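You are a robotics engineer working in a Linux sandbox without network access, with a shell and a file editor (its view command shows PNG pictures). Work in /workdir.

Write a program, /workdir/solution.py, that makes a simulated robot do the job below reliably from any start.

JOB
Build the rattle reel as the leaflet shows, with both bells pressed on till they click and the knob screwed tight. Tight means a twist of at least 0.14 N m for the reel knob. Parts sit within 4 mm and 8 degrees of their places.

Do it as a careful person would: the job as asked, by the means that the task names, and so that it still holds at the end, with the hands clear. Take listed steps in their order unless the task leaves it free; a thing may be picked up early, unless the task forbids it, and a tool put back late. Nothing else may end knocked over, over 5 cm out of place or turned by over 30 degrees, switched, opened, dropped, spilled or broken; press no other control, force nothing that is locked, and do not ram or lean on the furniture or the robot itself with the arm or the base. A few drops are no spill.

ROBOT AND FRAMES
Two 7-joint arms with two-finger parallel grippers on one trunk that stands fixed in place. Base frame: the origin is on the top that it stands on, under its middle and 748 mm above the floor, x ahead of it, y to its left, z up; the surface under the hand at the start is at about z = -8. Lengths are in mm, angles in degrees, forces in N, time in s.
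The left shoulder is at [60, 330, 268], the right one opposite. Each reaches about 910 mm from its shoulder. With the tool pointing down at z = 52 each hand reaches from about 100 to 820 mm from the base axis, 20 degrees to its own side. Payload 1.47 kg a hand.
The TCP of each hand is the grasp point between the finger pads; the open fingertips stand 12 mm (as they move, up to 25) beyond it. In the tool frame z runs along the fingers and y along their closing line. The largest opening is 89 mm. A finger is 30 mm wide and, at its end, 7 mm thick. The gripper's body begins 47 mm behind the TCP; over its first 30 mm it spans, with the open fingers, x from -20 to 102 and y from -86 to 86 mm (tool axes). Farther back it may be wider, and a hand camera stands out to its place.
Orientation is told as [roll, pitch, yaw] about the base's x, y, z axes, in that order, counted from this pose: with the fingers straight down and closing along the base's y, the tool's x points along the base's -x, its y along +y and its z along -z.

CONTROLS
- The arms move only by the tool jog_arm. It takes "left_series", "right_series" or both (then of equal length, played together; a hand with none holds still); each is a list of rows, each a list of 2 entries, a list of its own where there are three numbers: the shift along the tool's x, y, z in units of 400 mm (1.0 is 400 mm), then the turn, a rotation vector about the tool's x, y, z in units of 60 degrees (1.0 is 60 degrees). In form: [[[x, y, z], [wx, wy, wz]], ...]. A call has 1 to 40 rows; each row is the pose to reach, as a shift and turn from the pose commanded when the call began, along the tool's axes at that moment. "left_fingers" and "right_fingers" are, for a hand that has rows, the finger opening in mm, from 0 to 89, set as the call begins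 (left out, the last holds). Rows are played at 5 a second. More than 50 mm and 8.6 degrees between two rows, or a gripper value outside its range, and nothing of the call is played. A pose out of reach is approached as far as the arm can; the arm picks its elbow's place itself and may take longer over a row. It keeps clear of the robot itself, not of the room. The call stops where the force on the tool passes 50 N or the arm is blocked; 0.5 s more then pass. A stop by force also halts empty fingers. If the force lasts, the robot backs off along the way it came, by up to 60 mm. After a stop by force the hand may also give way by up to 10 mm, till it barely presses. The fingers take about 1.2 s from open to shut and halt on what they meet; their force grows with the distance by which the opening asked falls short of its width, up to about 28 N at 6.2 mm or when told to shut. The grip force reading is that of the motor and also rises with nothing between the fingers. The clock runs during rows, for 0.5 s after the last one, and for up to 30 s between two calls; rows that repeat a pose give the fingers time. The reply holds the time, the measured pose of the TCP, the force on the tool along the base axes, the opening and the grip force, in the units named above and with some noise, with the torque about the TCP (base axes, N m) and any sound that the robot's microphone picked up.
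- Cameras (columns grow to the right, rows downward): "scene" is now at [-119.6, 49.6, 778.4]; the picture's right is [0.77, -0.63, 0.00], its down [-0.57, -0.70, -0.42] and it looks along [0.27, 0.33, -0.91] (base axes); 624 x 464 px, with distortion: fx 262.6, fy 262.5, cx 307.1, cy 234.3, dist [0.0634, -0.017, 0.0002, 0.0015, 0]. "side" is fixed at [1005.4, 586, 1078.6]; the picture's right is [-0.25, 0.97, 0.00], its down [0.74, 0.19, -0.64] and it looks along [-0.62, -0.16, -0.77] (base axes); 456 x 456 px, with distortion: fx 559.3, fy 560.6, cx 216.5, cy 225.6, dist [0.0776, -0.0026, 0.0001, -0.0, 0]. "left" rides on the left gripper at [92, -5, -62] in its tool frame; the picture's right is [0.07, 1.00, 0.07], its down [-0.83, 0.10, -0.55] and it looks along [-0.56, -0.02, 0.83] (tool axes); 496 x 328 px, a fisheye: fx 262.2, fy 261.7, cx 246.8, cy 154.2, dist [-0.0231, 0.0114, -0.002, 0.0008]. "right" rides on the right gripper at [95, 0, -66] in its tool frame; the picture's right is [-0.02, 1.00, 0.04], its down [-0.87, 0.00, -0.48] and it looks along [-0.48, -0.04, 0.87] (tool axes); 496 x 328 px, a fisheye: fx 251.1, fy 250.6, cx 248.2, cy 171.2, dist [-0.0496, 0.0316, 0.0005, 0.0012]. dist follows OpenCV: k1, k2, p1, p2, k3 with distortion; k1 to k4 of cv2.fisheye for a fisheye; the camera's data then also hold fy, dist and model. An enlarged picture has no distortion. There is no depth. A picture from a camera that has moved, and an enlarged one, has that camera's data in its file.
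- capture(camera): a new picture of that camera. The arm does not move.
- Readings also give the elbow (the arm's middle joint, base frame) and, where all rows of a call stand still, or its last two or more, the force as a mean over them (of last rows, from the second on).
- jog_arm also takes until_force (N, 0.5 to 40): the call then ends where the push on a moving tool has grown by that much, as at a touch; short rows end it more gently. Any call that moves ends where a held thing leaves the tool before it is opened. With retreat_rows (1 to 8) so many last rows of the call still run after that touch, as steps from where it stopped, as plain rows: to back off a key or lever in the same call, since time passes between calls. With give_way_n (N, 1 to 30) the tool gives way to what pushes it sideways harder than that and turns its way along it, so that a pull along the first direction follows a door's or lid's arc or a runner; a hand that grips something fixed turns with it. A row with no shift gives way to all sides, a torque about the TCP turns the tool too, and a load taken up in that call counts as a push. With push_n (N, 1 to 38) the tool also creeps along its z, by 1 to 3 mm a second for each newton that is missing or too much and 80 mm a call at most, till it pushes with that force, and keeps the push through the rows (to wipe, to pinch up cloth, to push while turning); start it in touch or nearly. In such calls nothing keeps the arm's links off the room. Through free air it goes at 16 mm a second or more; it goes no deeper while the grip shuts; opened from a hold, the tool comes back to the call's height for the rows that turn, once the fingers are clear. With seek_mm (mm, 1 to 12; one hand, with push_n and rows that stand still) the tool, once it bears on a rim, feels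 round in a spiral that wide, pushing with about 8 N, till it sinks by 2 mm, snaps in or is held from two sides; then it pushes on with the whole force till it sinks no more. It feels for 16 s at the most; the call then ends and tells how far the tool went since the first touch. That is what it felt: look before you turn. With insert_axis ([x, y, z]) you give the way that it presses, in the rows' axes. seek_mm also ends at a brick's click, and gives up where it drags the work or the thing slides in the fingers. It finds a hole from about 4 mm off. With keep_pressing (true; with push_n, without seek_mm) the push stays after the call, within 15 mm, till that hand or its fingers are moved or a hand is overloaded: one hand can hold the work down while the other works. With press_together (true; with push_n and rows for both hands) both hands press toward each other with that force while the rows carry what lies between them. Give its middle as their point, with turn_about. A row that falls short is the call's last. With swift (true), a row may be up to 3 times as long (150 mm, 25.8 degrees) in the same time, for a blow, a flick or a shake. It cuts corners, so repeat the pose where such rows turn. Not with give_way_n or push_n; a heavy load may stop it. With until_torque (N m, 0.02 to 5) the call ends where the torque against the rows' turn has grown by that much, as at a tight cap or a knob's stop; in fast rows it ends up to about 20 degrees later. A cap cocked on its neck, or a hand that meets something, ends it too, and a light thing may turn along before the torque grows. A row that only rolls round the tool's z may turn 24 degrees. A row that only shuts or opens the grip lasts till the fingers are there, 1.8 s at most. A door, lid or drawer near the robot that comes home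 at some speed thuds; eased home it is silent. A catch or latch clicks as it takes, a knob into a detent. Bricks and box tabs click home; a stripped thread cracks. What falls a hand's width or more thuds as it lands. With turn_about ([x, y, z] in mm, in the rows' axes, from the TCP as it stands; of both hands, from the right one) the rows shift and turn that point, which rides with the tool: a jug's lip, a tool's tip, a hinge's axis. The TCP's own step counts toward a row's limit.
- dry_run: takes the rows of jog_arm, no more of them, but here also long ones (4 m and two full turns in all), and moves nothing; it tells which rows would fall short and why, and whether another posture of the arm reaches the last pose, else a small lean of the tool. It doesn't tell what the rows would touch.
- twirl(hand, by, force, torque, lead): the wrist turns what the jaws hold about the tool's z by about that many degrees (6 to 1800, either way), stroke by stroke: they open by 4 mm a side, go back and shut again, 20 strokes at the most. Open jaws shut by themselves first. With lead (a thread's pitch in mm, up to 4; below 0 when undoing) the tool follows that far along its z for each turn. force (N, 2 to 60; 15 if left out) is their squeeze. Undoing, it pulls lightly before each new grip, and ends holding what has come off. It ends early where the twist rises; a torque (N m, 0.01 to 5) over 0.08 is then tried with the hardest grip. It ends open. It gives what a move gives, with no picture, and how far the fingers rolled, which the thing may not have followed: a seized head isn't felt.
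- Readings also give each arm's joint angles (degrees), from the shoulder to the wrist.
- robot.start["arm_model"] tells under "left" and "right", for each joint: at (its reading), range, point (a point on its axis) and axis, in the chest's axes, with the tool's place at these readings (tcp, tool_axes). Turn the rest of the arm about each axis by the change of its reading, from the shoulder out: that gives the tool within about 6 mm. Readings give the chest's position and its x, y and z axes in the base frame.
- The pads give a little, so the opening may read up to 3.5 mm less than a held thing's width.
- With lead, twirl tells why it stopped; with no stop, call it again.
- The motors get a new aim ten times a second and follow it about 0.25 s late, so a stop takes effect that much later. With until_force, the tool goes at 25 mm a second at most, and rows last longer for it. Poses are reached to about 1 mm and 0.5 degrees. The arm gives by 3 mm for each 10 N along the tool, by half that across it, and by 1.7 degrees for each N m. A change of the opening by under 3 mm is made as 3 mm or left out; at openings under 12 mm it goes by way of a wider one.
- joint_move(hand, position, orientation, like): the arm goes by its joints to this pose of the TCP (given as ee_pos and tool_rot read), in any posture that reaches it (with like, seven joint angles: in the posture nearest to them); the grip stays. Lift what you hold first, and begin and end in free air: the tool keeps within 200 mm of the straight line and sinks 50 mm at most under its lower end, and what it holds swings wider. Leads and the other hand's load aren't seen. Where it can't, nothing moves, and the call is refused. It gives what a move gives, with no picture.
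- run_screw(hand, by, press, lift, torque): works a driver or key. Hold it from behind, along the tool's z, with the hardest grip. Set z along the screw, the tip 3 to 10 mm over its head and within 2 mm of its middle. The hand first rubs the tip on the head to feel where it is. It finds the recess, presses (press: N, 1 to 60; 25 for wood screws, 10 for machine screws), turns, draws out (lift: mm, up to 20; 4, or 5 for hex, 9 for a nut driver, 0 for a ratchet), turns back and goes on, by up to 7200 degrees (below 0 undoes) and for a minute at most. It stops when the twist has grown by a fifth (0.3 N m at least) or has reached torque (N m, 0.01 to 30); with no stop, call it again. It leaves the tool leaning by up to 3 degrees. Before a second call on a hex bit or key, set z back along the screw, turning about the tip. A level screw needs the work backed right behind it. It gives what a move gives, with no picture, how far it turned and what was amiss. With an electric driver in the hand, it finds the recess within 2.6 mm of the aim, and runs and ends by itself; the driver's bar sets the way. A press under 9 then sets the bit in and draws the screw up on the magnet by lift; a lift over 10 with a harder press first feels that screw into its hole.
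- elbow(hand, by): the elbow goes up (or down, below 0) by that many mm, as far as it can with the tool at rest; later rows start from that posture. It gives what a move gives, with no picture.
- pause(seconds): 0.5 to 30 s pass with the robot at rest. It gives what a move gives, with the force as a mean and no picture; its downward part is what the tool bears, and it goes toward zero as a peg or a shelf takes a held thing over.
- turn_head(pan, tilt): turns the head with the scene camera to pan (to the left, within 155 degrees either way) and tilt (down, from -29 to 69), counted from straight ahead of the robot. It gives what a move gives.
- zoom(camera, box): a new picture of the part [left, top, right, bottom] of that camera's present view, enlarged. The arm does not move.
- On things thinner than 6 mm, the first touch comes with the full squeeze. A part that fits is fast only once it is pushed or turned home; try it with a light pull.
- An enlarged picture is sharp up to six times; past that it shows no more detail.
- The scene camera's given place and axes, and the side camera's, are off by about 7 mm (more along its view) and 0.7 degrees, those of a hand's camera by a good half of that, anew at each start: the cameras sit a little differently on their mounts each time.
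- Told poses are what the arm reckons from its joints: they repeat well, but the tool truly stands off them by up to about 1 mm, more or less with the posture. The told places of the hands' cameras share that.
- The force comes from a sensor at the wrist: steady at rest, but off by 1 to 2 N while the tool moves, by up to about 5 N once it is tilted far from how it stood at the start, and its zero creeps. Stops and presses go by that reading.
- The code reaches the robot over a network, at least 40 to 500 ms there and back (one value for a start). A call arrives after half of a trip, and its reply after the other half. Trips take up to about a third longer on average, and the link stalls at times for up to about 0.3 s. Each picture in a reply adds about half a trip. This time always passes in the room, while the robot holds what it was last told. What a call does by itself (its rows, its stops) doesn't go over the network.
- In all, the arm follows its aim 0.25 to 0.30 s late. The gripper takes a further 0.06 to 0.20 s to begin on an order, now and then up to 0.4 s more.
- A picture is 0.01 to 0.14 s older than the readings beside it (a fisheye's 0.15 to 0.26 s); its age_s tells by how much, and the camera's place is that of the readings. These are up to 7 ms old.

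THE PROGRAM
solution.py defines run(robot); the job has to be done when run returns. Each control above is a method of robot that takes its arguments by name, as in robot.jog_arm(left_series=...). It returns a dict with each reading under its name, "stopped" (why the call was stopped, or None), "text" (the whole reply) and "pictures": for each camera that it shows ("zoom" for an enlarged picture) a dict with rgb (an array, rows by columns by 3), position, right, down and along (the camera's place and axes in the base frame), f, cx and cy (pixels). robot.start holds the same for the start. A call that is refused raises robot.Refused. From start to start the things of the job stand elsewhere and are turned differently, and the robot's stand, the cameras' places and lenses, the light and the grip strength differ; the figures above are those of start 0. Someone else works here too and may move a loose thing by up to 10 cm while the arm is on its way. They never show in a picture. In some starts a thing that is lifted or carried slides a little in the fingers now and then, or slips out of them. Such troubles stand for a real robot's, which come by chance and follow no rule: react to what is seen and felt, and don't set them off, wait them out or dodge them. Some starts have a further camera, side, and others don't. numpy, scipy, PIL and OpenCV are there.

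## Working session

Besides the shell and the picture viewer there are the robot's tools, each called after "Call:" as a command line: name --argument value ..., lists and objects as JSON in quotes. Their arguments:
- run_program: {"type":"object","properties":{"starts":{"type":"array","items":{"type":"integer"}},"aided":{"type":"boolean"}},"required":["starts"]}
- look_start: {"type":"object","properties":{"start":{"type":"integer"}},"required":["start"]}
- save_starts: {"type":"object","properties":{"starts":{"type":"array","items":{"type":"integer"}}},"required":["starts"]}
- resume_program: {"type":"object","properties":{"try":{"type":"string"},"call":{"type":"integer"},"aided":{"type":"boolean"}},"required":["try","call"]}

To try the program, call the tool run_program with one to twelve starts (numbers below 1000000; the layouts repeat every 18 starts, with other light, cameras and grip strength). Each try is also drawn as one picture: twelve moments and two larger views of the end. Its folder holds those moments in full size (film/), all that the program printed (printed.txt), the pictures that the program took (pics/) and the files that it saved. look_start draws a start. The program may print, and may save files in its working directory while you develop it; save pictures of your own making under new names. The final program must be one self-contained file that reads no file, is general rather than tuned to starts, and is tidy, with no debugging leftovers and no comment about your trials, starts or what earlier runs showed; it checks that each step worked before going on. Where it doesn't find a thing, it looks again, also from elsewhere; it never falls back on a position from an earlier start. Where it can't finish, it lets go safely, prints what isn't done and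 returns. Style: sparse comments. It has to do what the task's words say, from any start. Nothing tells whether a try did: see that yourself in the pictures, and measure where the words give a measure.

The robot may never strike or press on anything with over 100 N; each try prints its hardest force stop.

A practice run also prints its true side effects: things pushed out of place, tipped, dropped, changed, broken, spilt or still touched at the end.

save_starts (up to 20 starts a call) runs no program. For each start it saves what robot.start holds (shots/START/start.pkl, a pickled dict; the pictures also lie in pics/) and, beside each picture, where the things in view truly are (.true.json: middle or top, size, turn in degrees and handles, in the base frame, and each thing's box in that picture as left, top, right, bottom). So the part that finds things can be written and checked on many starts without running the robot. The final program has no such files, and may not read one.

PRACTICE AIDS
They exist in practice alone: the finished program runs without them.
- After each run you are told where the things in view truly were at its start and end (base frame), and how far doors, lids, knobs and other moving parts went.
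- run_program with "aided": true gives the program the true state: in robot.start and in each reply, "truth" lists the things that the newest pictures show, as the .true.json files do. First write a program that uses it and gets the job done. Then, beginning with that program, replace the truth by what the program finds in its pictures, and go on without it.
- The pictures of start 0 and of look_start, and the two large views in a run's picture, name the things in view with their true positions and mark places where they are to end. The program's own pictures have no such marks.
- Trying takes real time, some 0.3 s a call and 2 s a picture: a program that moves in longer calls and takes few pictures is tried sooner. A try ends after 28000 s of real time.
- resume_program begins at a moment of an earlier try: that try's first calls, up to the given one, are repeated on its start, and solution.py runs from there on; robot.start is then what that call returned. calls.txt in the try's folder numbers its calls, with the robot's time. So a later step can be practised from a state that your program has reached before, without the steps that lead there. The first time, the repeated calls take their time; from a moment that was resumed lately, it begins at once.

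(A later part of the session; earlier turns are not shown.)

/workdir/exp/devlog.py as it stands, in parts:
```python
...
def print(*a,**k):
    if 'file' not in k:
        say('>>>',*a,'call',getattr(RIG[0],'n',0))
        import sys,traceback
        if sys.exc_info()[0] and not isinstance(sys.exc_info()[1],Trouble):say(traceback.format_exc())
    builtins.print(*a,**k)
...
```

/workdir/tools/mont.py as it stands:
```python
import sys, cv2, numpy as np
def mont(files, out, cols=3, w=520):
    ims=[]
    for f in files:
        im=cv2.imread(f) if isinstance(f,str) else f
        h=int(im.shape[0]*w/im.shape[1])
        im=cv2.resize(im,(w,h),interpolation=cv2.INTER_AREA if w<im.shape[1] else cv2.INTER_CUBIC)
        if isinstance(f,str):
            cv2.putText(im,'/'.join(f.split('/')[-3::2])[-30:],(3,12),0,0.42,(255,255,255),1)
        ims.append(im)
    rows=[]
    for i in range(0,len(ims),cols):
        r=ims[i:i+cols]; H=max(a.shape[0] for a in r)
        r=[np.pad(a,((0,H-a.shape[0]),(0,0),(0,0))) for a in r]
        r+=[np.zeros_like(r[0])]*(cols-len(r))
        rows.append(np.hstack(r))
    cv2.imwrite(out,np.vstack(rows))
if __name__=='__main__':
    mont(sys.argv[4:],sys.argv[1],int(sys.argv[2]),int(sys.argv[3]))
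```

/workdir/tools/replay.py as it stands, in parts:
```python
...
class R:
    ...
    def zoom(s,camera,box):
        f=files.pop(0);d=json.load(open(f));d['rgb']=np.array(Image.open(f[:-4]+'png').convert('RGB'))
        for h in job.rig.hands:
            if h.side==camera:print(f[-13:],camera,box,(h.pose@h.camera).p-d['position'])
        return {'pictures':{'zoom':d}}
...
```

View /tmp/b.png

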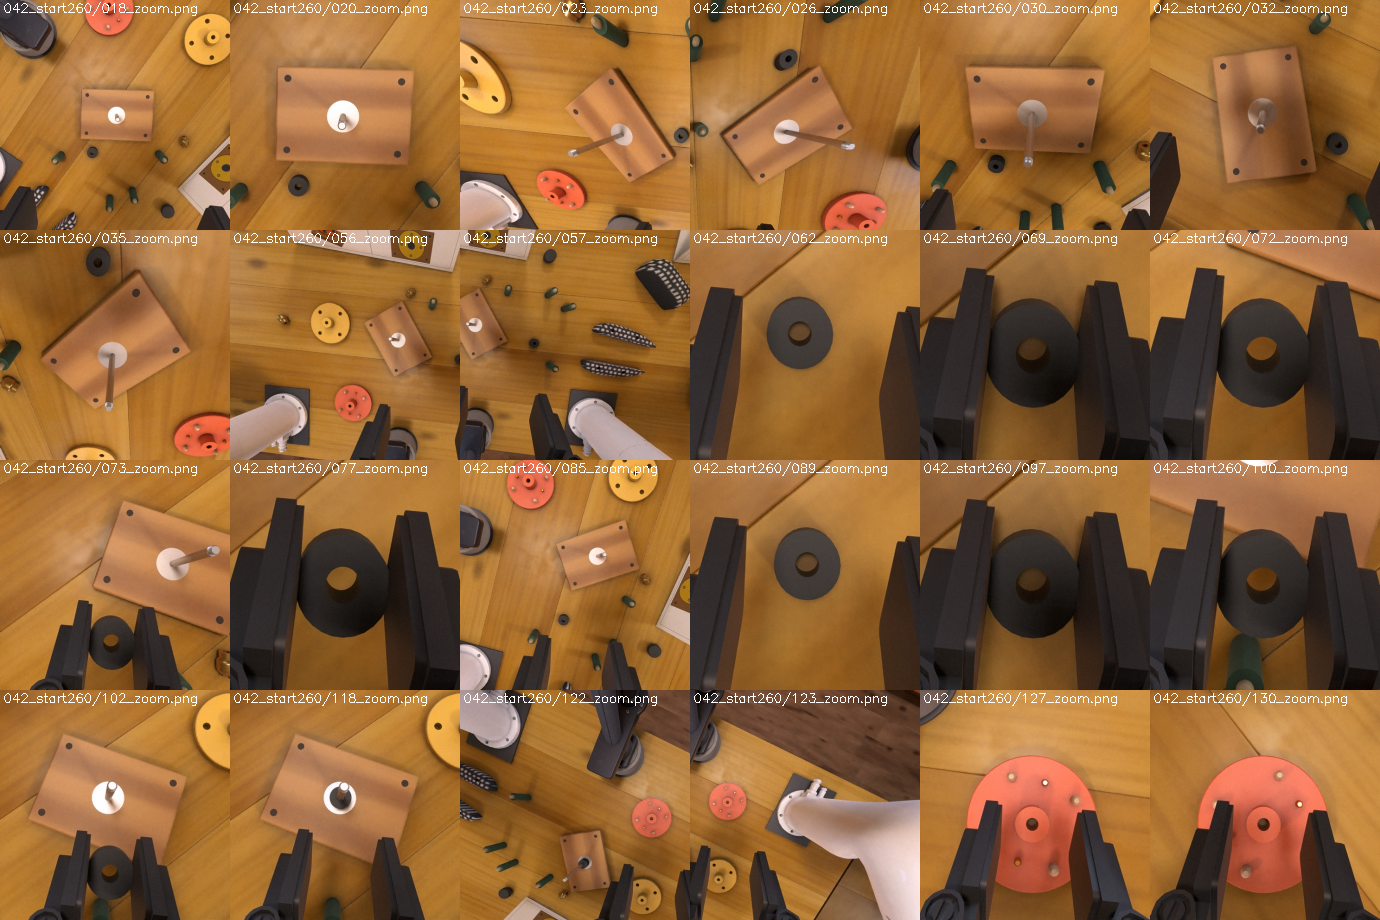

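View /tmp/c.png

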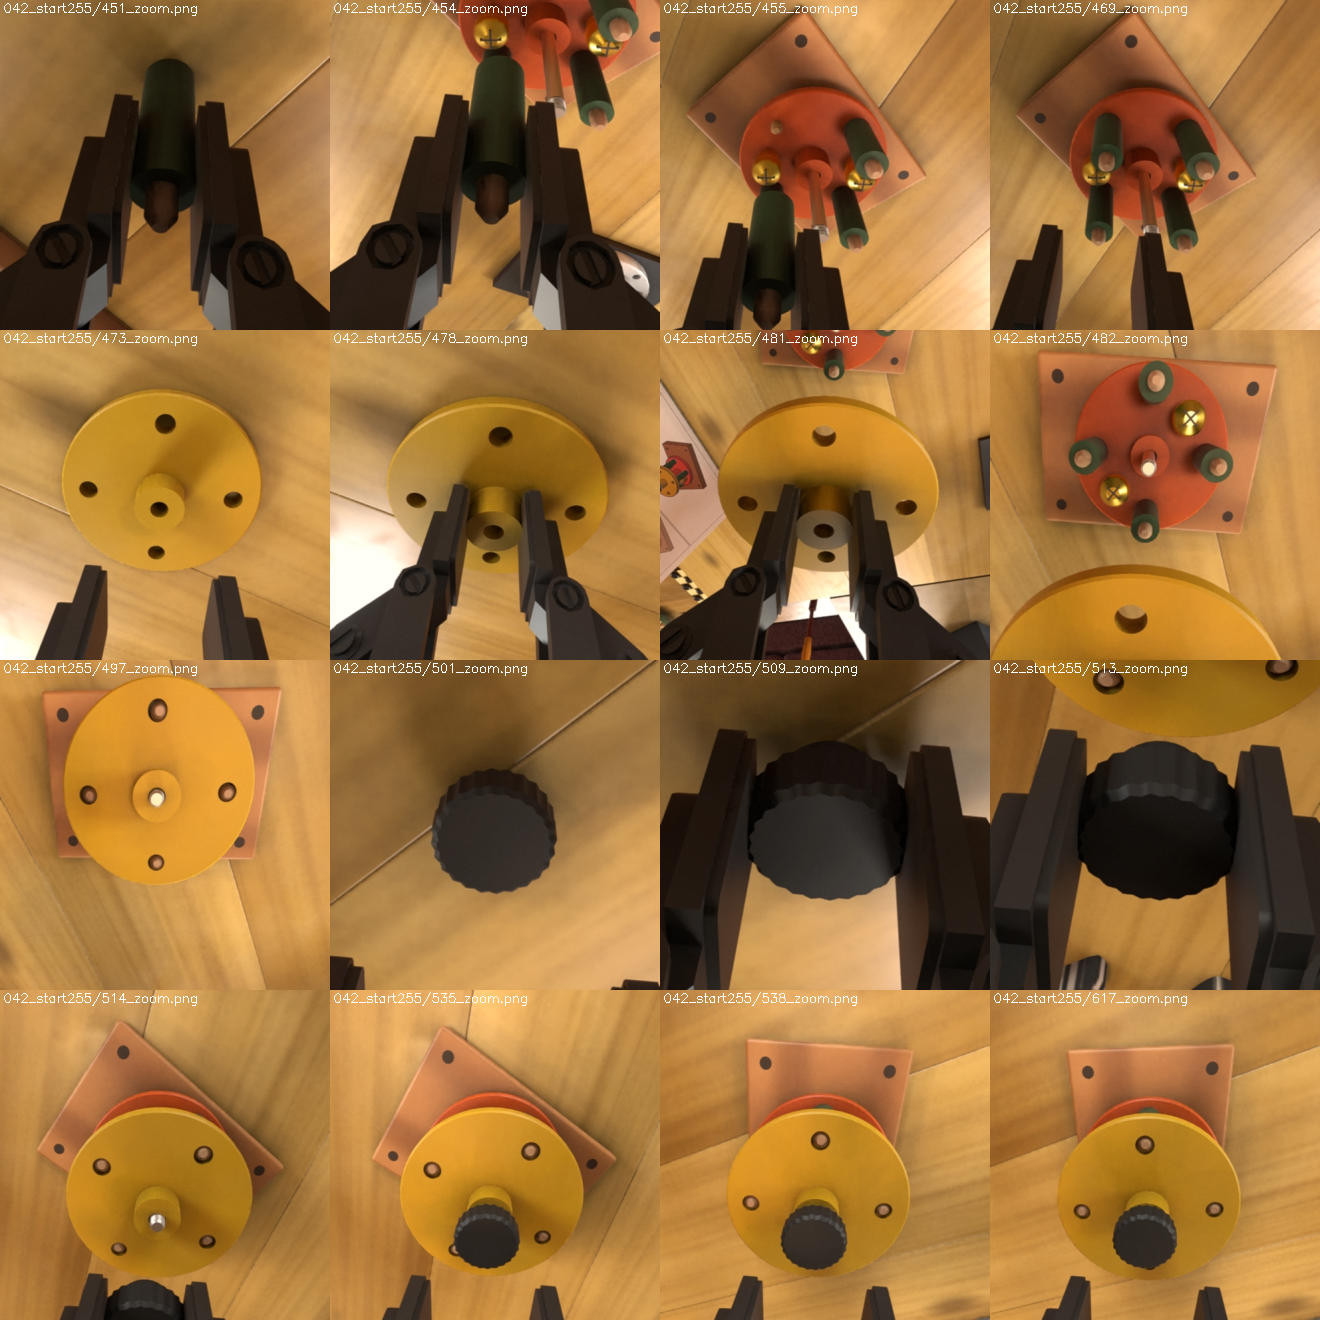

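Call:
run_program --starts '[262,263,264,265,266,267,268,269]'

```text
start 262: the program ran to its end; ended at 1042 s after 514 calls; force stops 0; side effects: none; picture: runs/043_start262/film.png
truly, at the start (base frame, mm): reel wall plate middle [306.0, 114.0, 50.0], turned -163.0 degrees; axle spacer middle [237.0, -205.0, -3.0], turned 126.0 degrees; pegged disc middle [437.0, 379.0, 5.0], turned 72.0 degrees; reel rung middle [314.0, -139.0, 19.0], turned 85.0 degrees; reel rung middle [326.0, -2.0, 19.0], turned -142.0 degrees; reel rung middle [389.0, -58.0, 19.0], turned -46.0 degrees; reel rung middle [105.0, -203.0, 19.0], turned -107.0 degrees; cover disc middle [212.0, 273.0, 3.0], turned 116.0 degrees; sleigh bell middle [439.0, 117.0, 0.0], turned 120.0 degrees; sleigh bell middle [364.0, -224.0, 0.0], turned 102.0 degrees; reel knob middle [186.0, -92.0, 0.0], turned -164.0 degrees; reel leaflet middle [592.0, 13.0, 131.0], turned -82.0 degrees; decoy wing middle [392.0, -333.0, 3.0], turned -133.0 degrees; decoy back middle [461.0, -433.0, 12.0], turned -85.0 degrees; decoy wing middle [220.0, -401.0, 3.0], turned -44.0 degrees
truly, at the end (base frame, mm): reel wall plate middle [305.0, 115.0, 50.0], turned -161.0 degrees; axle spacer middle [305.0, 115.0, 14.0], turned -168.0 degrees; pegged disc middle [304.0, 115.0, 35.0], turned 22.0 degrees; reel rung middle [339.0, 129.0, 59.0], turned 121.0 degrees; reel rung middle [269.0, 101.0, 59.0], turned -61.0 degrees; reel rung middle [318.0, 80.0, 59.0], turned -24.0 degrees; reel rung middle [290.0, 150.0, 59.0], turned -69.0 degrees; cover disc middle [304.0, 116.0, 90.0], turned 21.0 degrees; sleigh bell middle [317.0, 144.0, 43.0], turned -65.0 degrees; sleigh bell middle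 [292.0, 86.0, 43.0], turned 4.0 degrees; reel knob middle [305.0, 115.0, 113.0], turned 159.0 degrees
The reel is built: both bells clicked and the knob is tight.

start 263: the program ran to its end; ended at 1275 s after 658 calls; force stops 0; side effects: none; picture: runs/043_start263/film.png
truly, at the start (base frame, mm): reel wall plate middle [231.0, 280.0, 52.0], turned -90.0 degrees; axle spacer middle [273.0, 425.0, -2.0], turned 84.0 degrees; pegged disc middle [456.0, 629.0, 6.0], turned 11.0 degrees; reel rung middle [151.0, 414.0, 21.0], turned 167.0 degrees; reel rung middle [393.0, 216.0, 21.0], turned -171.0 degrees; reel rung middle [87.0, 137.0, 21.0], turned 75.0 degrees; reel rung middle [71.0, 223.0, 21.0], turned -50.0 degrees; cover disc middle [118.0, 658.0, 4.0], turned -171.0 degrees; sleigh bell middle [366.0, 295.0, 2.0], turned -127.0 degrees; sleigh bell middle [334.0, 456.0, 2.0], turned -92.0 degrees; reel knob middle [184.0, 451.0, 2.0], turned 87.0 degrees; decoy back middle [413.0, -58.0, 16.0], turned -107.0 degrees; decoy wing middle [318.0, -7.0, 4.0], turned -103.0 degrees; reel leaflet middle [573.0, 281.0, 117.0], turned -82.0 degrees; decoy wing middle [217.0, -46.0, 4.0], turned -95.0 degrees; decoy leaflet middle [573.0, -342.0, 117.0], turned -90.0 degrees
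truly, at the end (base frame, mm): reel wall plate middle [227.0, 284.0, 52.0], turned -85.0 degrees; axle spacer middle [227.0, 284.0, 16.0], turned 27.0 degrees; pegged disc middle [227.0, 285.0, 37.0], turned -86.0 degrees; reel rung middle [190.0, 282.0, 61.0], turned 133.0 degrees; reel rung middle [230.0, 247.0, 61.0], turned -106.0 degrees; reel rung middle [266.0, 288.0, 61.0], turned 62.0 degrees; reel rung middle [225.0, 324.0, 61.0], turned 149.0 degrees; cover disc middle [227.0, 285.0, 93.0], turned 95.0 degrees; sleigh bell middle [203.0, 306.0, 45.0], turned -50.0 degrees; sleigh bell middle [252.0, 264.0, 45.0], turned 134.0 degrees; reel knob middle [227.0, 284.0, 116.0], turned -56.0 degrees
Setback: the cover disc is not in the fingers
The reel is built: both bells clicked and the knob is tight.

start 264: the program ran to its end; ended at 1199 s after 617 calls; force stops 0; side effects: none; picture: runs/043_start264/film.png
truly, at the start (base frame, mm): reel wall plate middle [226.0, -36.0, 53.0], turned -39.0 degrees; axle spacer middle [428.0, -126.0, -2.0], turned 75.0 degrees; pegged disc middle [211.0, 251.0, 6.0], turned 65.0 degrees; reel rung middle [454.0, -203.0, 21.0], turned 17.0 degrees; reel rung middle [251.0, -329.0, 21.0], turned 54.0 degrees; reel rung middle [482.0, -258.0, 21.0], turned -117.0 degrees; reel rung middle [146.0, -225.0, 21.0], turned -5.0 degrees; cover disc middle [473.0, 273.0, 4.0], turned -165.0 degrees; sleigh bell middle [390.0, -111.0, 1.0], turned -132.0 degrees; sleigh bell middle [364.0, -30.0, 1.0], turned -49.0 degrees; reel knob middle [272.0, 95.0, 1.0], turned -66.0 degrees; reel leaflet middle [615.0, -44.0, 122.0], turned -87.0 degrees; decoy wing middle [349.0, -398.0, 3.0], turned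 -78.0 degrees; decoy back middle [464.0, -506.0, 14.0], turned -130.0 degrees; decoy wing middle [279.0, -486.0, 3.0], turned -92.0 degrees
truly, at the end (base frame, mm): reel wall plate middle [229.0, -38.0, 53.0], turned -39.0 degrees; axle spacer middle [229.0, -39.0, 16.0], turned 110.0 degrees; pegged disc middle [229.0, -39.0, 38.0], turned 140.0 degrees; reel rung middle [254.0, -9.0, 62.0], turned -5.0 degrees; reel rung middle [260.0, -64.0, 62.0], turned -45.0 degrees; reel rung middle [199.0, -14.0, 62.0], turned -80.0 degrees; reel rung middle [204.0, -69.0, 62.0], turned -150.0 degrees; cover disc middle [229.0, -38.0, 95.0], turned 50.0 degrees; sleigh bell middle [196.0, -41.0, 46.0], turned 114.0 degrees; sleigh bell middle [262.0, -36.0, 46.0], turned 76.0 degrees; reel knob middle [229.0, -38.0, 119.0], turned 168.0 degrees
truly, parts that move: lever nutcracker lever turns from 0 (shut) to 75 (open) degrees: 0 at the start, 0 to 0 on the way, 0 at the end; mailer tuck flap turns from 90 (shut) to 0 (open) degrees: -0 at the start, -0 to -0 on the way, -0 at the end; mailer right lid wing turns from 90 (shut) to 0 (open) degrees: 0 at the start, 0 to 0 on the way, 0 at the end
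Setback: the pegged disc is not in the fingers
Setback: the bell is not in the fingers
Setback: the bell is not where it seemed to be
Setback: the bell is not where it seemed to be
Setback: the bell is not where it seemed to be
Setback: the bell is not where it seemed to be
Setback: the rung is not in the fingers
The reel is built: both bells clicked and the knob is tight.

start 265: the program ran to its end; ended at 999 s after 542 calls; force stops 0; side effects: none; picture: runs/043_start265/film.png
truly, at the start (base frame, mm): reel wall plate middle [292.0, -4.0, 60.0], turned -90.0 degrees; axle spacer middle [149.0, -7.0, 6.0], turned 44.0 degrees; pegged disc middle [87.0, 188.0, 14.0], turned -174.0 degrees; reel rung middle [304.0, -270.0, 29.0], turned -86.0 degrees; reel rung middle [70.0, -101.0, 29.0], turned 163.0 degrees; reel rung middle [260.0, -165.0, 29.0], turned -53.0 degrees; reel rung middle [134.0, -212.0, 29.0], turned 109.0 degrees; cover disc middle [395.0, 220.0, 12.0], turned 44.0 degrees; sleigh bell middle [200.0, -110.0, 10.0], turned -60.0 degrees; sleigh bell middle [328.0, -111.0, 10.0], turned -171.0 degrees; reel knob middle [388.0, -67.0, 9.0], turned 16.0 degrees; reel leaflet middle [561.0, -93.0, 138.0], turned -77.0 degrees; decoy wing middle [365.0, -454.0, 12.0], turned -81.0 degrees; decoy wing middle [253.0, -436.0, 12.0], turned -63.0 degrees; decoy back middle [475.0, -513.0, 24.0], turned -64.0 degrees
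truly, at the end (base frame, mm): reel wall plate middle [297.0, -6.0, 60.0], turned -87.0 degrees; axle spacer middle [297.0, -7.0, 24.0], turned 61.0 degrees; pegged disc middle [297.0, -7.0, 44.0], turned -87.0 degrees; reel rung middle [299.0, -45.0, 68.0], turned -96.0 degrees; reel rung middle [295.0, 31.0, 68.0], turned 150.0 degrees; reel rung middle [335.0, -5.0, 68.0], turned -50.0 degrees; reel rung middle [259.0, -9.0, 68.0], turned -130.0 degrees; cover disc middle [297.0, -7.0, 100.0], turned -87.0 degrees; sleigh bell middle [320.0, -28.0, 52.0], turned 89.0 degrees; sleigh bell middle [273.0, 14.0, 52.0], turned 118.0 degrees; reel knob middle [297.0, -6.0, 123.0], turned 21.0 degrees
Setback: the bell lies otherwise than it seemed
The reel is built: both bells clicked and the knob is tight.

start 266: the program ran to its end; ended at 1031 s after 572 calls; force stops 0; side effects: none; picture: runs/043_start266/film.png
truly, at the start (base frame, mm): reel wall plate middle [344.0, -52.0, 49.0], turned -173.0 degrees; axle spacer middle [132.0, -45.0, -3.0], turned -86.0 degrees; pegged disc middle [225.0, 282.0, 4.0], turned -126.0 degrees; reel rung middle [213.0, 156.0, 18.0], turned 131.0 degrees; reel rung middle [344.0, -164.0, 18.0], turned 88.0 degrees; reel rung middle [230.0, 44.0, 18.0], turned 21.0 degrees; reel rung middle [187.0, -18.0, 18.0], turned -98.0 degrees; cover disc middle [388.0, 282.0, 2.0], turned -142.0 degrees; sleigh bell middle [228.0, 109.0, 0.0], turned -103.0 degrees; sleigh bell middle [237.0, -143.0, 0.0], turned -155.0 degrees; reel knob middle [172.0, 28.0, 0.0], turned -144.0 degrees; reel leaflet middle [581.0, 60.0, 120.0], turned -86.0 degrees; decoy wing middle [360.0, -367.0, 1.0], turned -119.0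 degrees; decoy wing middle [257.0, -371.0, 1.0], turned -136.0 degrees
truly, at the end (base frame, mm): reel wall plate middle [341.0, -44.0, 49.0], turned -167.0 degrees; axle spacer middle [341.0, -44.0, 13.0], turned -83.0 degrees; pegged disc middle [342.0, -44.0, 34.0], turned -167.0 degrees; reel rung middle [351.0, -81.0, 58.0], turned 25.0 degrees; reel rung middle [305.0, -53.0, 58.0], turned 144.0 degrees; reel rung middle [378.0, -35.0, 58.0], turned 36.0 degrees; reel rung middle [333.0, -8.0, 58.0], turned -145.0 degrees; cover disc middle [342.0, -44.0, 89.0], turned 103.0 degrees; sleigh bell middle [358.0, -18.0, 42.0], turned 125.0 degrees; sleigh bell middle [325.0, -71.0, 42.0], turned -140.0 degrees; reel knob middle [341.0, -44.0, 111.0], turned -72.0 degrees
Setback: the knob is not in the fingers
The reel is built: both bells clicked and the knob is tight.

start 267: the program ran to its end; ended at 992 s after 557 calls; force stops 0; side effects: none; picture: runs/043_start267/film.png
truly, at the start (base frame, mm): reel wall plate middle [248.0, -8.0, 53.0], turned -89.0 degrees; axle spacer middle [343.0, 40.0, 0.0], turned 132.0 degrees; pegged disc middle [95.0, 200.0, 7.0], turned -28.0 degrees; reel rung middle [443.0, -183.0, 22.0], turned 56.0 degrees; reel rung middle [430.0, -108.0, 22.0], turned -36.0 degrees; reel rung middle [122.0, -62.0, 22.0], turned -19.0 degrees; reel rung middle [382.0, -10.0, 22.0], turned 118.0 degrees; cover disc middle [386.0, 248.0, 5.0], turned -21.0 degrees; sleigh bell middle [292.0, 101.0, 3.0], turned -36.0 degrees; sleigh bell middle [167.0, -179.0, 3.0], turned 64.0 degrees; reel knob middle [393.0, 75.0, 3.0], turned 164.0 degrees; reel leaflet middle [588.0, -80.0, 127.0], turned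 -91.0 degrees
truly, at the end (base frame, mm): reel wall plate middle [244.0, -7.0, 53.0], turned -87.0 degrees; axle spacer middle [244.0, -7.0, 17.0], turned 103.0 degrees; pegged disc middle [244.0, -7.0, 38.0], turned -88.0 degrees; reel rung middle [246.0, -44.0, 62.0], turned -15.0 degrees; reel rung middle [283.0, -5.0, 62.0], turned 56.0 degrees; reel rung middle [243.0, 32.0, 62.0], turned -154.0 degrees; reel rung middle [42.0, 43.0, 2.0], turned 22.0 degrees; cover disc middle [244.0, -7.0, 93.0], turned -177.0 degrees; sleigh bell middle [221.0, 15.0, 46.0], turned 25.0 degrees; sleigh bell middle [268.0, -28.0, 46.0], turned -19.0 degrees; reel knob middle [244.0, -7.0, 116.0], turned -94.0 degrees
Setback: the pegged disc lies otherwise than it seemed
The reel is built: both bells clicked and the knob is tight.

start 268: the program ran to its end; ended at 1060 s after 582 calls; force stops 0; side effects: none; picture: runs/043_start268/film.png
truly, at the start (base frame, mm): reel wall plate middle [174.0, -71.0, 54.0], turned -56.0 degrees; axle spacer middle [441.0, -86.0, 2.0], turned -23.0 degrees; pegged disc middle [437.0, 235.0, 9.0], turned -36.0 degrees; reel rung middle [345.0, 1.0, 24.0], turned 165.0 degrees; reel rung middle [397.0, -184.0, 24.0], turned -114.0 degrees; reel rung middle [316.0, -182.0, 24.0], turned -150.0 degrees; reel rung middle [281.0, -262.0, 24.0], turned 44.0 degrees; cover disc middle [240.0, 210.0, 8.0], turned 23.0 degrees; sleigh bell middle [335.0, -286.0, 5.0], turned -162.0 degrees; sleigh bell middle [447.0, 14.0, 5.0], turned -92.0 degrees; reel knob middle [393.0, -120.0, 5.0], turned 123.0 degrees; reel leaflet middle [611.0, -71.0, 122.0], turned -87.0 degrees; decoy wing middle [367.0, -425.0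, 8.0], turned -81.0 degrees; decoy wing middle [253.0, -438.0, 8.0], turned -131.0 degrees; decoy back middle [514.0, -531.0, 19.0], turned -137.0 degrees; decoy tail middle [473.0, -660.0, 8.0], turned -74.0 degrees
truly, at the end (base frame, mm): reel wall plate middle [177.0, -68.0, 54.0], turned -53.0 degrees; axle spacer middle [177.0, -67.0, 19.0], turned -49.0 degrees; pegged disc middle [178.0, -68.0, 39.0], turned 126.0 degrees; reel rung middle [208.0, -46.0, 62.0], turned -160.0 degrees; reel rung middle [199.0, -98.0, 62.0], turned -33.0 degrees; reel rung middle [147.0, -89.0, 62.0], turned -127.0 degrees; reel rung middle [156.0, -38.0, 62.0], turned 53.0 degrees; cover disc middle [178.0, -68.0, 93.0], turned 36.0 degrees; sleigh bell middle [147.0, -63.0, 47.0], turned -97.0 degrees; sleigh bell middle [208.0, -73.0, 47.0], turned 44.0 degrees; reel knob middle [177.0, -68.0, 115.0], turned 141.0 degrees
Setback: the spacer is not in the fingers
Setback: the pegged disc is not in the fingers
The reel is built: both bells clicked and the knob is tight.

start 269: the program ran to its end; ended at 1344 s after 605 calls; force stops 0; side effects: none; picture: runs/043_start269/film.png
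truly, at the start (base frame, mm): reel wall plate middle [413.0, 5.0, 58.0], turned -171.0 degrees; axle spacer middle [404.0, -167.0, 5.0], turned -121.0 degrees; pegged disc middle [179.0, 38.0, 13.0], turned 12.0 degrees; reel rung middle [427.0, 91.0, 27.0], turned 53.0 degrees; reel rung middle [579.0, 4.0, 27.0], turned -157.0 degrees; reel rung middle [636.0, 257.0, 27.0], turned -165.0 degrees; reel rung middle [513.0, 118.0, 27.0], turned -143.0 degrees; cover disc middle [149.0, -168.0, 11.0], turned -167.0 degrees; sleigh bell middle [638.0, 23.0, 8.0], turned 107.0 degrees; sleigh bell middle [588.0, 81.0, 8.0], turned 56.0 degrees; reel knob middle [430.0, 162.0, 8.0], turned 54.0 degrees; reel leaflet middle [401.0, 340.0, 123.0], turned 7.0 degrees
truly, at the end (base frame, mm): reel wall plate middle [414.0, 6.0, 58.0], turned -168.0 degrees; axle spacer middle [414.0, 6.0, 22.0], turned -109.0 degrees; pegged disc middle [414.0, 6.0, 43.0], turned 11.0 degrees; reel rung middle [422.0, -31.0, 67.0], turned 124.0 degrees; reel rung middle [451.0, 14.0, 67.0], turned -147.0 degrees; reel rung middle [378.0, -1.0, 67.0], turned 56.0 degrees; reel rung middle [407.0, 43.0, 67.0], turned 139.0 degrees; cover disc middle [414.0, 6.0, 98.0], turned -168.0 degrees; sleigh bell middle [432.0, 32.0, 51.0], turned -56.0 degrees; sleigh bell middle [397.0, -20.0, 51.0], turned -43.0 degrees; reel knob middle [414.0, 6.0, 121.0], turned -169.0 degrees
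Setback: the left hand gets too few views of the plate
The reel is built: both bells clicked and the knob is tight.
```

```bash
cd /workdir; python3 tools/mont.py /tmp/b.png 6 250 $(ls runs/043_start267/pics/*zoom.png | tail -36 | head -30)
```

```text
(no output)
```

View /tmp/b.png

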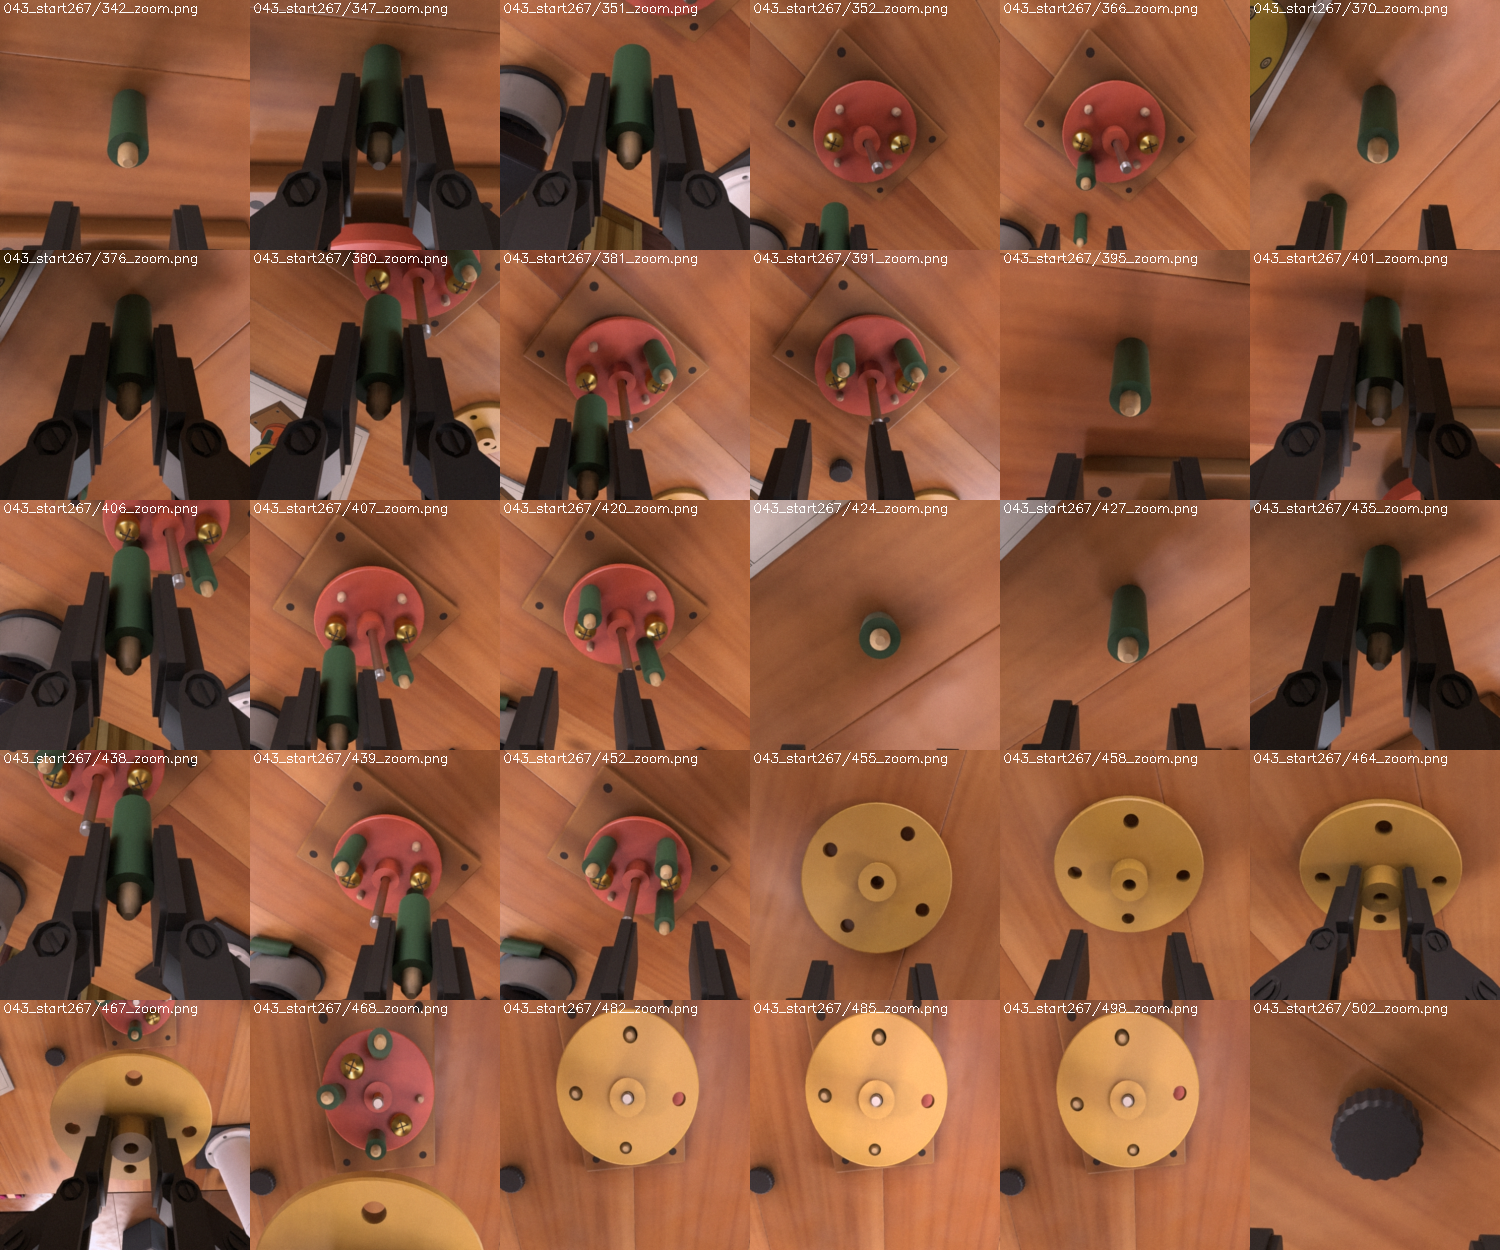

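```bash
cd /workdir && R=runs/043_start267; for i in 352 366 381 391 395 401 406 407 420; do echo -n "$i "; cut -c1-170 $R/pics/${i}_zoom.json; echo; done; ls $R/film; python3 - <<'E'
import glob
R='runs/043_start267'
z=[l.split() for l in open(R+'/calls.txt')]
p=sorted(glob.glob(R+'/pics/*zoom.png'));k=0
for l in z:
    tag=''
    if l[3]=='zoom':tag=p[k][-12:-9];k+=1
    if 335<=int(l[0])<=368:print(l[0],l[1],l[3][:5],tag,end=' | ')
E
python3 tools/mont.py /tmp/b.png 4 400 $R/pics/{391,395,401,406}_zoom.png; cat src/50_arm.py
```

```text
352 {"position": [277.4, 49.7, 246.8], "right": [0.6429, -0.7657, 0.0198], "down": [-0.6829, -0.5613, 0.4677], "along": [-0.347, -0.3142, -0.8837], "f": 425.6, "cx": 186.0, "

366 {"position": [277.7, 49.1, 248.5], "right": [0.643, -0.7656, 0.02], "down": [-0.6829, -0.5613, 0.4676], "along": [-0.3468, -0.3142, -0.8838], "f": 427.7, "cx": 184.5, "cy

381 {"position": [168.0, -96.7, 245.5], "right": [-0.6499, 0.7598, 0.017], "down": [0.6741, 0.5659, 0.4746], "along": [0.351, 0.3199, -0.8801], "f": 508.1, "cx": 200.2, "cy":

391 {"position": [169.9, -94.3, 246.7], "right": [-0.6438, 0.7649, 0.02], "down": [0.6823, 0.5622, 0.4674], "along": [0.3463, 0.3146, -0.8839], "f": 510.7, "cx": 200.1, "cy":

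395 {"position": [34.7, -60.3, 186.2], "right": [-0.0543, 0.9983, 0.0239], "down": [0.8842, 0.0369, 0.4657], "along": [0.4639, 0.0464, -0.8846], "f": 788.3, "cx": 285.7, "cy"

401 {"position": [34.2, -59.5, 111.6], "right": [-0.0544, 0.9982, 0.0241], "down": [0.8844, 0.037, 0.4654], "along": [0.4637, 0.0466, -0.8848], "f": 592.2, "cx": 284.9, "cy":

406 {"position": [325.5, 79.8, 248.0], "right": [0.6133, -0.7895, 0.0222], "down": [-0.7054, -0.5349, 0.4651], "along": [-0.3554, -0.3009, -0.885], "f": 592.2, "cx": 284.9, "

407 {"position": [325.4, 79.9, 247.5], "right": [0.6133, -0.7896, 0.022], "down": [-0.7053, -0.5349, 0.4651], "along": [-0.3556, -0.3007, -0.885], "f": 513.7, "cx": 198.5, "c

420 {"position": [326.2, 79.9, 246.5], "right": [0.6133, -0.7896, 0.0187], "down": [-0.7016, -0.5337, 0.4722], "along": [-0.3628, -0.3027, -0.8814], "f": 512.9, "cx": 195.9, 

00_0s.png
01_53s.png
02_75s.png
03_117s.png
04_168s.png
05_214s.png
06_326s.png
07_411s.png
08_561s.png
09_774s.png
10_862s.png
11_992s.png
335 628.9 joint  | 336 629.0 zoom 380 | 337 629.2 zoom 381 | 338 631.1 jog_a  | 339 632.1 jog_a  | 340 636.9 jog_a  | 341 637.9 jog_a  | 342 640.0 jog_a  | 343 641.8 jog_a  | 344 643.0 jog_a  | 345 646.0 jog_a  | 346 647.0 jog_a  | 347 647.1 zoom 391 | 348 649.1 jog_a  | 349 651.8 joint  | 350 652.6 jog_a  | 351 652.7 zoom 395 | 352 654.3 jog_a  | 353 658.9 jog_a  | 354 659.9 jog_a  | 355 661.2 jog_a  | 356 661.3 zoom 401 | 357 663.8 jog_a  | 358 666.6 joint  | 359 669.2 joint  | 360 670.2 joint  | 361 670.3 zoom 406 | 362 670.5 zoom 407 | 363 672.5 jog_a  | 364 673.5 jog_a  | 365 678.1 jog_a  | 366 679.1 jog_a  | 367 680.1 jog_a  | 368 681.1 jog_a  | # ---------------------------------------------------------------- the arms

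# Balls that fill the upright right arm (the left is its mirror image): link, place from the shoulder, radius.
ARM_BALLS = np.array(
    [(0, 0, 0, -235, 56), (0, 0, 0, -180, 56), (0, 0, 0, -120, 58), (1, 0, 0, -60, 54), (1, 0, -5, 0, 56),
     (2, 0, 90, 0, 54), (2, 0, 92, 60, 50), (2, 0, 80, 112, 52), (2, 0, 20, 115, 54), (2, 0, 0, 170, 48),
     (3, 18, 0, 235, 50), (3, 52, 5, 293, 54), (4, 52, -70, 293, 48), (4, 20, -72, 335, 46),
     (4, -20, -50, 370, 48), (4, -25, 0, 385, 48), (4, -25, 0, 435, 45), (5, -25, -8, 480, 44), (5, -25, -40, 530, 42),
     (5, -25, -50, 582, 42), (5, -25, -42, 635, 48), (6, -25, 0, 635, 45), (6, -20, 35, 630, 42), (6, -65, 5, 640, 44),
     (6, -101, 0, 624, 46), (6, -101, 0, 675, 44), (7, -101, 0, 720, 46)], float)


def gripper_balls(opening):
    """Balls (x, y, z, radius) that fill the gripper and its camera, in the tool's frame."""
    tip, y = finger_tip(opening), opening / 2
    knuckle = np.array([0, 55 + 0.28 * opening, -40 - 0.28 * opening, 9])
    half = [(x, y + 3.5, tip - d, 3.5) for x in np.linspace(-12.5, 12.5, 5) for d in (3.5, 10, 18, 27, 36)]
    half += [(x, y + 9, tip - d, 4.5) for x in (-5, 5) for d in (14, 23, 32)]
    half += [(x, *(a * np.array([y + 11, tip - 46]) + (1 - a) * np.array([26, -50])), 9) for x in (-8, 8) for a in (1, 0.5)]
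    half += [a * knuckle + (1 - a) * np.array([0, y + 16, tip - 50, 9]) for a in (0.33, 0.66, 1)]
    half += [(x, side, -55, 8) for x in (-17, 0, 17) for side in (5, 15, 30, 45)]
    half += [(0, 27, -75, 28), (0, 22, -105, 32), (0, 12, -135, 38), (0, 0, -75, 28)]
    half += [(x, 11, z, 8) for x in (-51, -38) for z in (-88, -102, -116)]
    half += [(90, 4, -83, 17), (68, 0, -101, 9), (50, 0, -113, 9)]
    half = np.array(half, float)
    return np.vstack([half, half * [1, -1, 1, 1]])


class Kinematics:
    def __init__(self, model, chest):
        self.axes, self.points = unit(np.array(model['axis']) @ chest.R.T), chest(model['point'])
        self.low, self.high = np.array(model['range']).T
        R, t = (a[0] for a in self.links(-np.array([model['at']])))
        self.tool = Pose(t[7], R[7]) @ chest @ Pose(model['tcp'], turn(rotvec(np.array(model['tool_axes']).T)))
        self.axes = np.einsum('jab,jb->ja', R[:7], self.axes)
        self.points = np.einsum('jab,jb->ja', R[:7], self.points) + t[:7]
        self.shoulder = self.points[0]

    def links(self, q):
        """For each row of joint angles, how each link has moved from the upright arm."""
        R, t = np.tile(np.eye(3), (len(q), 8, 1, 1)), np.zeros((len(q), 8, 3))
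        for j, (axis, point) in enumerate(zip(self.axes, self.points)):
            K, a = np.cross(np.eye(3), axis), np.radians(q[:, j])[:, None, None]
            R[:, j + 1] = R[:, j] @ (np.eye(3) + np.sin(a) * K + (1 - np.cos(a)) * (K @ K))
            t[:, j + 1] = t[:, j] + (R[:, j] - R[:, j + 1]) @ point
        return R, t

    def pose(self, q):
        R, t = self.links(np.array([q], float))
        return Pose(t[0, 7], R[0, 7]) @ self.tool

    def balls(self, q, tool_balls):
        R, t = self.links(q)
        link = np.r_[ARM_BALLS[:, 0], [7] * len(tool_balls)].astype(int)
        upright = np.vstack([ARM_BALLS[:, 1:4] * [1, self.axes[0, 2], 1] + self.shoulder, self.tool(tool_balls[:, :3])])
        return np.einsum('nkab,kb->nka', R[:, link], upright) + t[:, link], np.r_[ARM_BALLS[:, 4], tool_balls[:, 3]]

    def facing(self, bearing, lean=-15, bend=125):
        """The plain elbow-up posture toward a bearing, tool down."""
        return np.array([bearing * self.axes[0, 2], lean, 0, bend, 0, 180 - lean - bend, 0])

    def margin(self, q):
        return np.minimum(q - self.low, self.high - q)

    def solve(self, poses, seeds):
        """Joint angles near each seed for its pose, and whether they reach it."""
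        p, aim = np.array([a.p for a in poses]), np.array([a.R for a in poses])
        q = np.array(seeds, float)
        low, high = self.low + 4, self.high - 4
        for step in range(28):
            R, t = self.links(q)
            tcp = R[:, 7] @ self.tool.p + t[:, 7]
            have = R[:, 7] @ self.tool.R
            M = have.transpose(0, 2, 1) @ aim
            roll = np.degrees(np.arctan2(M[:, 1, 0] - M[:, 0, 1], M[:, 0, 0] + M[:, 1, 1]))
            error = np.hstack([(p - tcp) / 300, np.cross(have[:, :, 2], aim[:, :, 2])])
            if step == 27 or abs(error).max() < 3e-4:
                break
            axes = np.einsum('njab,jb->nja', R[:, :6], self.axes[:6])
            points = np.einsum('njab,jb->nja', R[:, :6], self.points[:6]) + t[:, :6]
            z = have[:, None, :, 2]
            J = np.concatenate([np.cross(axes, tcp[:, None] - points) / 300, axes - (axes * z).sum(2, keepdims=True) * z], 2)
            for _ in range(2):
                dq = np.degrees(np.linalg.solve(J @ J.transpose(0, 2, 1) + 2e-3 * np.eye(6), J @ error[..., None]))[..., 0]
                J = J * ~((q[:, :6] <= low[:6]) & (dq < 0) | (q[:, :6] >= high[:6]) & (dq > 0))[..., None]
            q[:, :6] = np.clip(q[:, :6] + dq / np.maximum(1, abs(dq).max(1, keepdims=True) / 25), low[:6], high[:6])
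        q[:, 6] = wrap(q[:, 6] + roll * (self.axes[6] @ self.tool.axis))
        return q, (norm(error) < 4e-3) & (M[:, 2, 2] > 0) & (self.margin(q)[:, 6] > 4)
```

View /tmp/b.png

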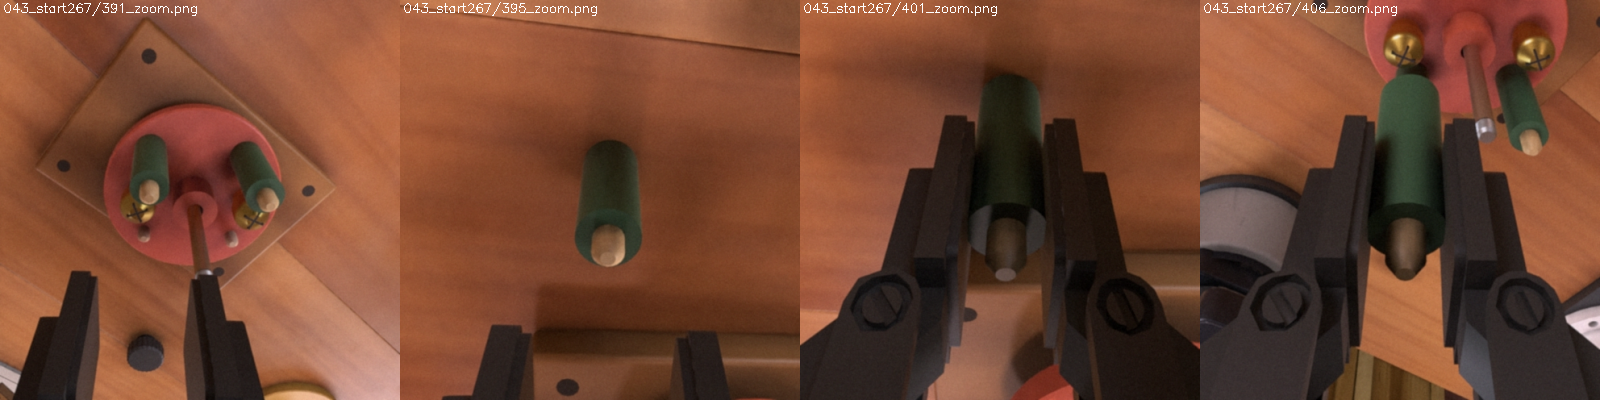

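```bash
cd /workdir && cat > solution.py <<'E'
def run(robot):
    s=robot.start
    for h in('left','right'):print(h,s[h+'_joint angles'],s[h+'_ee_pos'],s[h+'_tool_rot'],s[h+'_opening'])
    print([l for l in s['text'].split('\n') if not l.startswith(('t:','left','right','chest','head'))])
    r=robot.capture(camera='scene')
    print([(t['centre'],t['tilt']) for t in r['truth'] if 'rung' in t['name']])
E
```

```text
(no output)
```

Call:
resume_program --try "043_start267" --call 357 --aided true

```text
start 267: the program ran to its end; ended at 664 s after 1 calls; force stops 0; side effects: reel rung2 is still touched; picture: runs/044_start267/film.png
truly, at the start (base frame, mm): reel wall plate middle [248.0, -8.0, 53.0], turned -89.0 degrees; axle spacer middle [343.0, 40.0, 0.0], turned 132.0 degrees; pegged disc middle [95.0, 200.0, 7.0], turned -28.0 degrees; reel rung middle [443.0, -183.0, 22.0], turned 56.0 degrees; reel rung middle [430.0, -108.0, 22.0], turned -36.0 degrees; reel rung middle [122.0, -62.0, 22.0], turned -19.0 degrees; reel rung middle [382.0, -10.0, 22.0], turned 118.0 degrees; cover disc middle [386.0, 248.0, 5.0], turned -21.0 degrees; sleigh bell middle [292.0, 101.0, 3.0], turned -36.0 degrees; sleigh bell middle [167.0, -179.0, 3.0], turned 64.0 degrees; reel knob middle [393.0, 75.0, 3.0], turned 164.0 degrees; reel leaflet middle [588.0, -80.0, 127.0], turned -91.0 degrees
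truly, at the end (base frame, mm): reel wall plate middle [247.0, -8.0, 53.0], turned -89.0 degrees; axle spacer middle [247.0, -7.0, 17.0], turned 100.0 degrees; pegged disc middle [246.0, -7.0, 38.0], turned -100.0 degrees; reel rung middle [240.0, -45.0, 62.0], turned -27.0 degrees; reel rung middle [430.0, -108.0, 22.0], turned -36.0 degrees; reel rung middle [122.0, -62.0, 97.0], turned -19.0 degrees; reel rung middle [209.0, -1.0, 62.0], turned 153.0 degrees; cover disc middle [386.0, 248.0, 5.0], turned -21.0 degrees; sleigh bell middle [228.0, 18.0, 46.0], turned 13.0 degrees; sleigh bell middle [265.0, -33.0, 46.0], turned -31.0 degrees; reel knob middle [393.0, 75.0, 3.0], turned 164.0 degrees; decoy wing middle [173.0, -394.0, 5.0], turned -124.0 degrees; decoy wing middle [290.0, -423.0, 5.0], turned -87.0 degrees
left [74.5, -4.3, 6.6, 141.4, 0.7, 42.9, -99.3] [121.4, -61.2, 118.9] [0.0, 0.0, 0.1] 18.0
right [-136.5, 11.2, 49.6, 55.0, -6.6, 129.9, -129.0] [11.6, -710.5, 516.6] [-8.1, 9.9, -142.0] 10.1
[]
[([240.0, -45.0, 62.0], 0), ([430.0, -108.0, 22.0], 0), ([122.0, -62.0, 97.0], 0), ([209.0, -1.0, 62.0], 0)]
```

Call:
resume_program --try "043_start267" --call 358 --aided true

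```text
start 267: the program ran to its end; ended at 667 s after 1 calls; force stops 0; side effects: reel rung2 is still touched; picture: runs/045_start267/film.png
truly, at the start (base frame, mm): reel wall plate middle [248.0, -8.0, 53.0], turned -89.0 degrees; axle spacer middle [343.0, 40.0, 0.0], turned 132.0 degrees; pegged disc middle [95.0, 200.0, 7.0], turned -28.0 degrees; reel rung middle [443.0, -183.0, 22.0], turned 56.0 degrees; reel rung middle [430.0, -108.0, 22.0], turned -36.0 degrees; reel rung middle [122.0, -62.0, 22.0], turned -19.0 degrees; reel rung middle [382.0, -10.0, 22.0], turned 118.0 degrees; cover disc middle [386.0, 248.0, 5.0], turned -21.0 degrees; sleigh bell middle [292.0, 101.0, 3.0], turned -36.0 degrees; sleigh bell middle [167.0, -179.0, 3.0], turned 64.0 degrees; reel knob middle [393.0, 75.0, 3.0], turned 164.0 degrees; reel leaflet middle [588.0, -80.0, 127.0], turned -91.0 degrees
truly, at the end (base frame, mm): reel wall plate middle [247.0, -8.0, 53.0], turned -89.0 degrees; pegged disc middle [246.0, -7.0, 38.0], turned -100.0 degrees; reel rung middle [240.0, -45.0, 62.0], turned -27.0 degrees; reel rung middle [430.0, -108.0, 22.0], turned -36.0 degrees; reel rung middle [198.0, -26.0, 159.0], turned 89.0 degrees; reel rung middle [209.0, -1.0, 62.0], turned 153.0 degrees; cover disc middle [386.0, 248.0, 5.0], turned -21.0 degrees; sleigh bell middle [228.0, 18.0, 46.0], turned 13.0 degrees; sleigh bell middle [265.0, -33.0, 46.0], turned -31.0 degrees; reel knob middle [393.0, 75.0, 3.0], turned 164.0 degrees; reel leaflet middle [588.0, -80.0, 127.0], turned -91.0 degrees; decoy wing middle [173.0, -394.0, 5.0], turned -124.0 degrees; decoy wing middle [290.0, -423.0, 5.0], turned -87.0 degrees
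left [63.3, -13.7, 5.6, 139.5, 1.3, 54.2, -4.4] [196.8, -25.7, 180.7] [-0.3, 0.0, 107.6] 18.0
right [-136.5, 11.2, 49.6, 55.0, -6.6, 129.9, -129.0] [12.0, -710.6, 516.8] [-8.1, 9.9, -142.0] 10.1
[]
[([240.0, -45.0, 62.0], 0), ([430.0, -108.0, 22.0], 0), ([198.0, -26.0, 159.0], 1), ([209.0, -1.0, 62.0], 0)]
```

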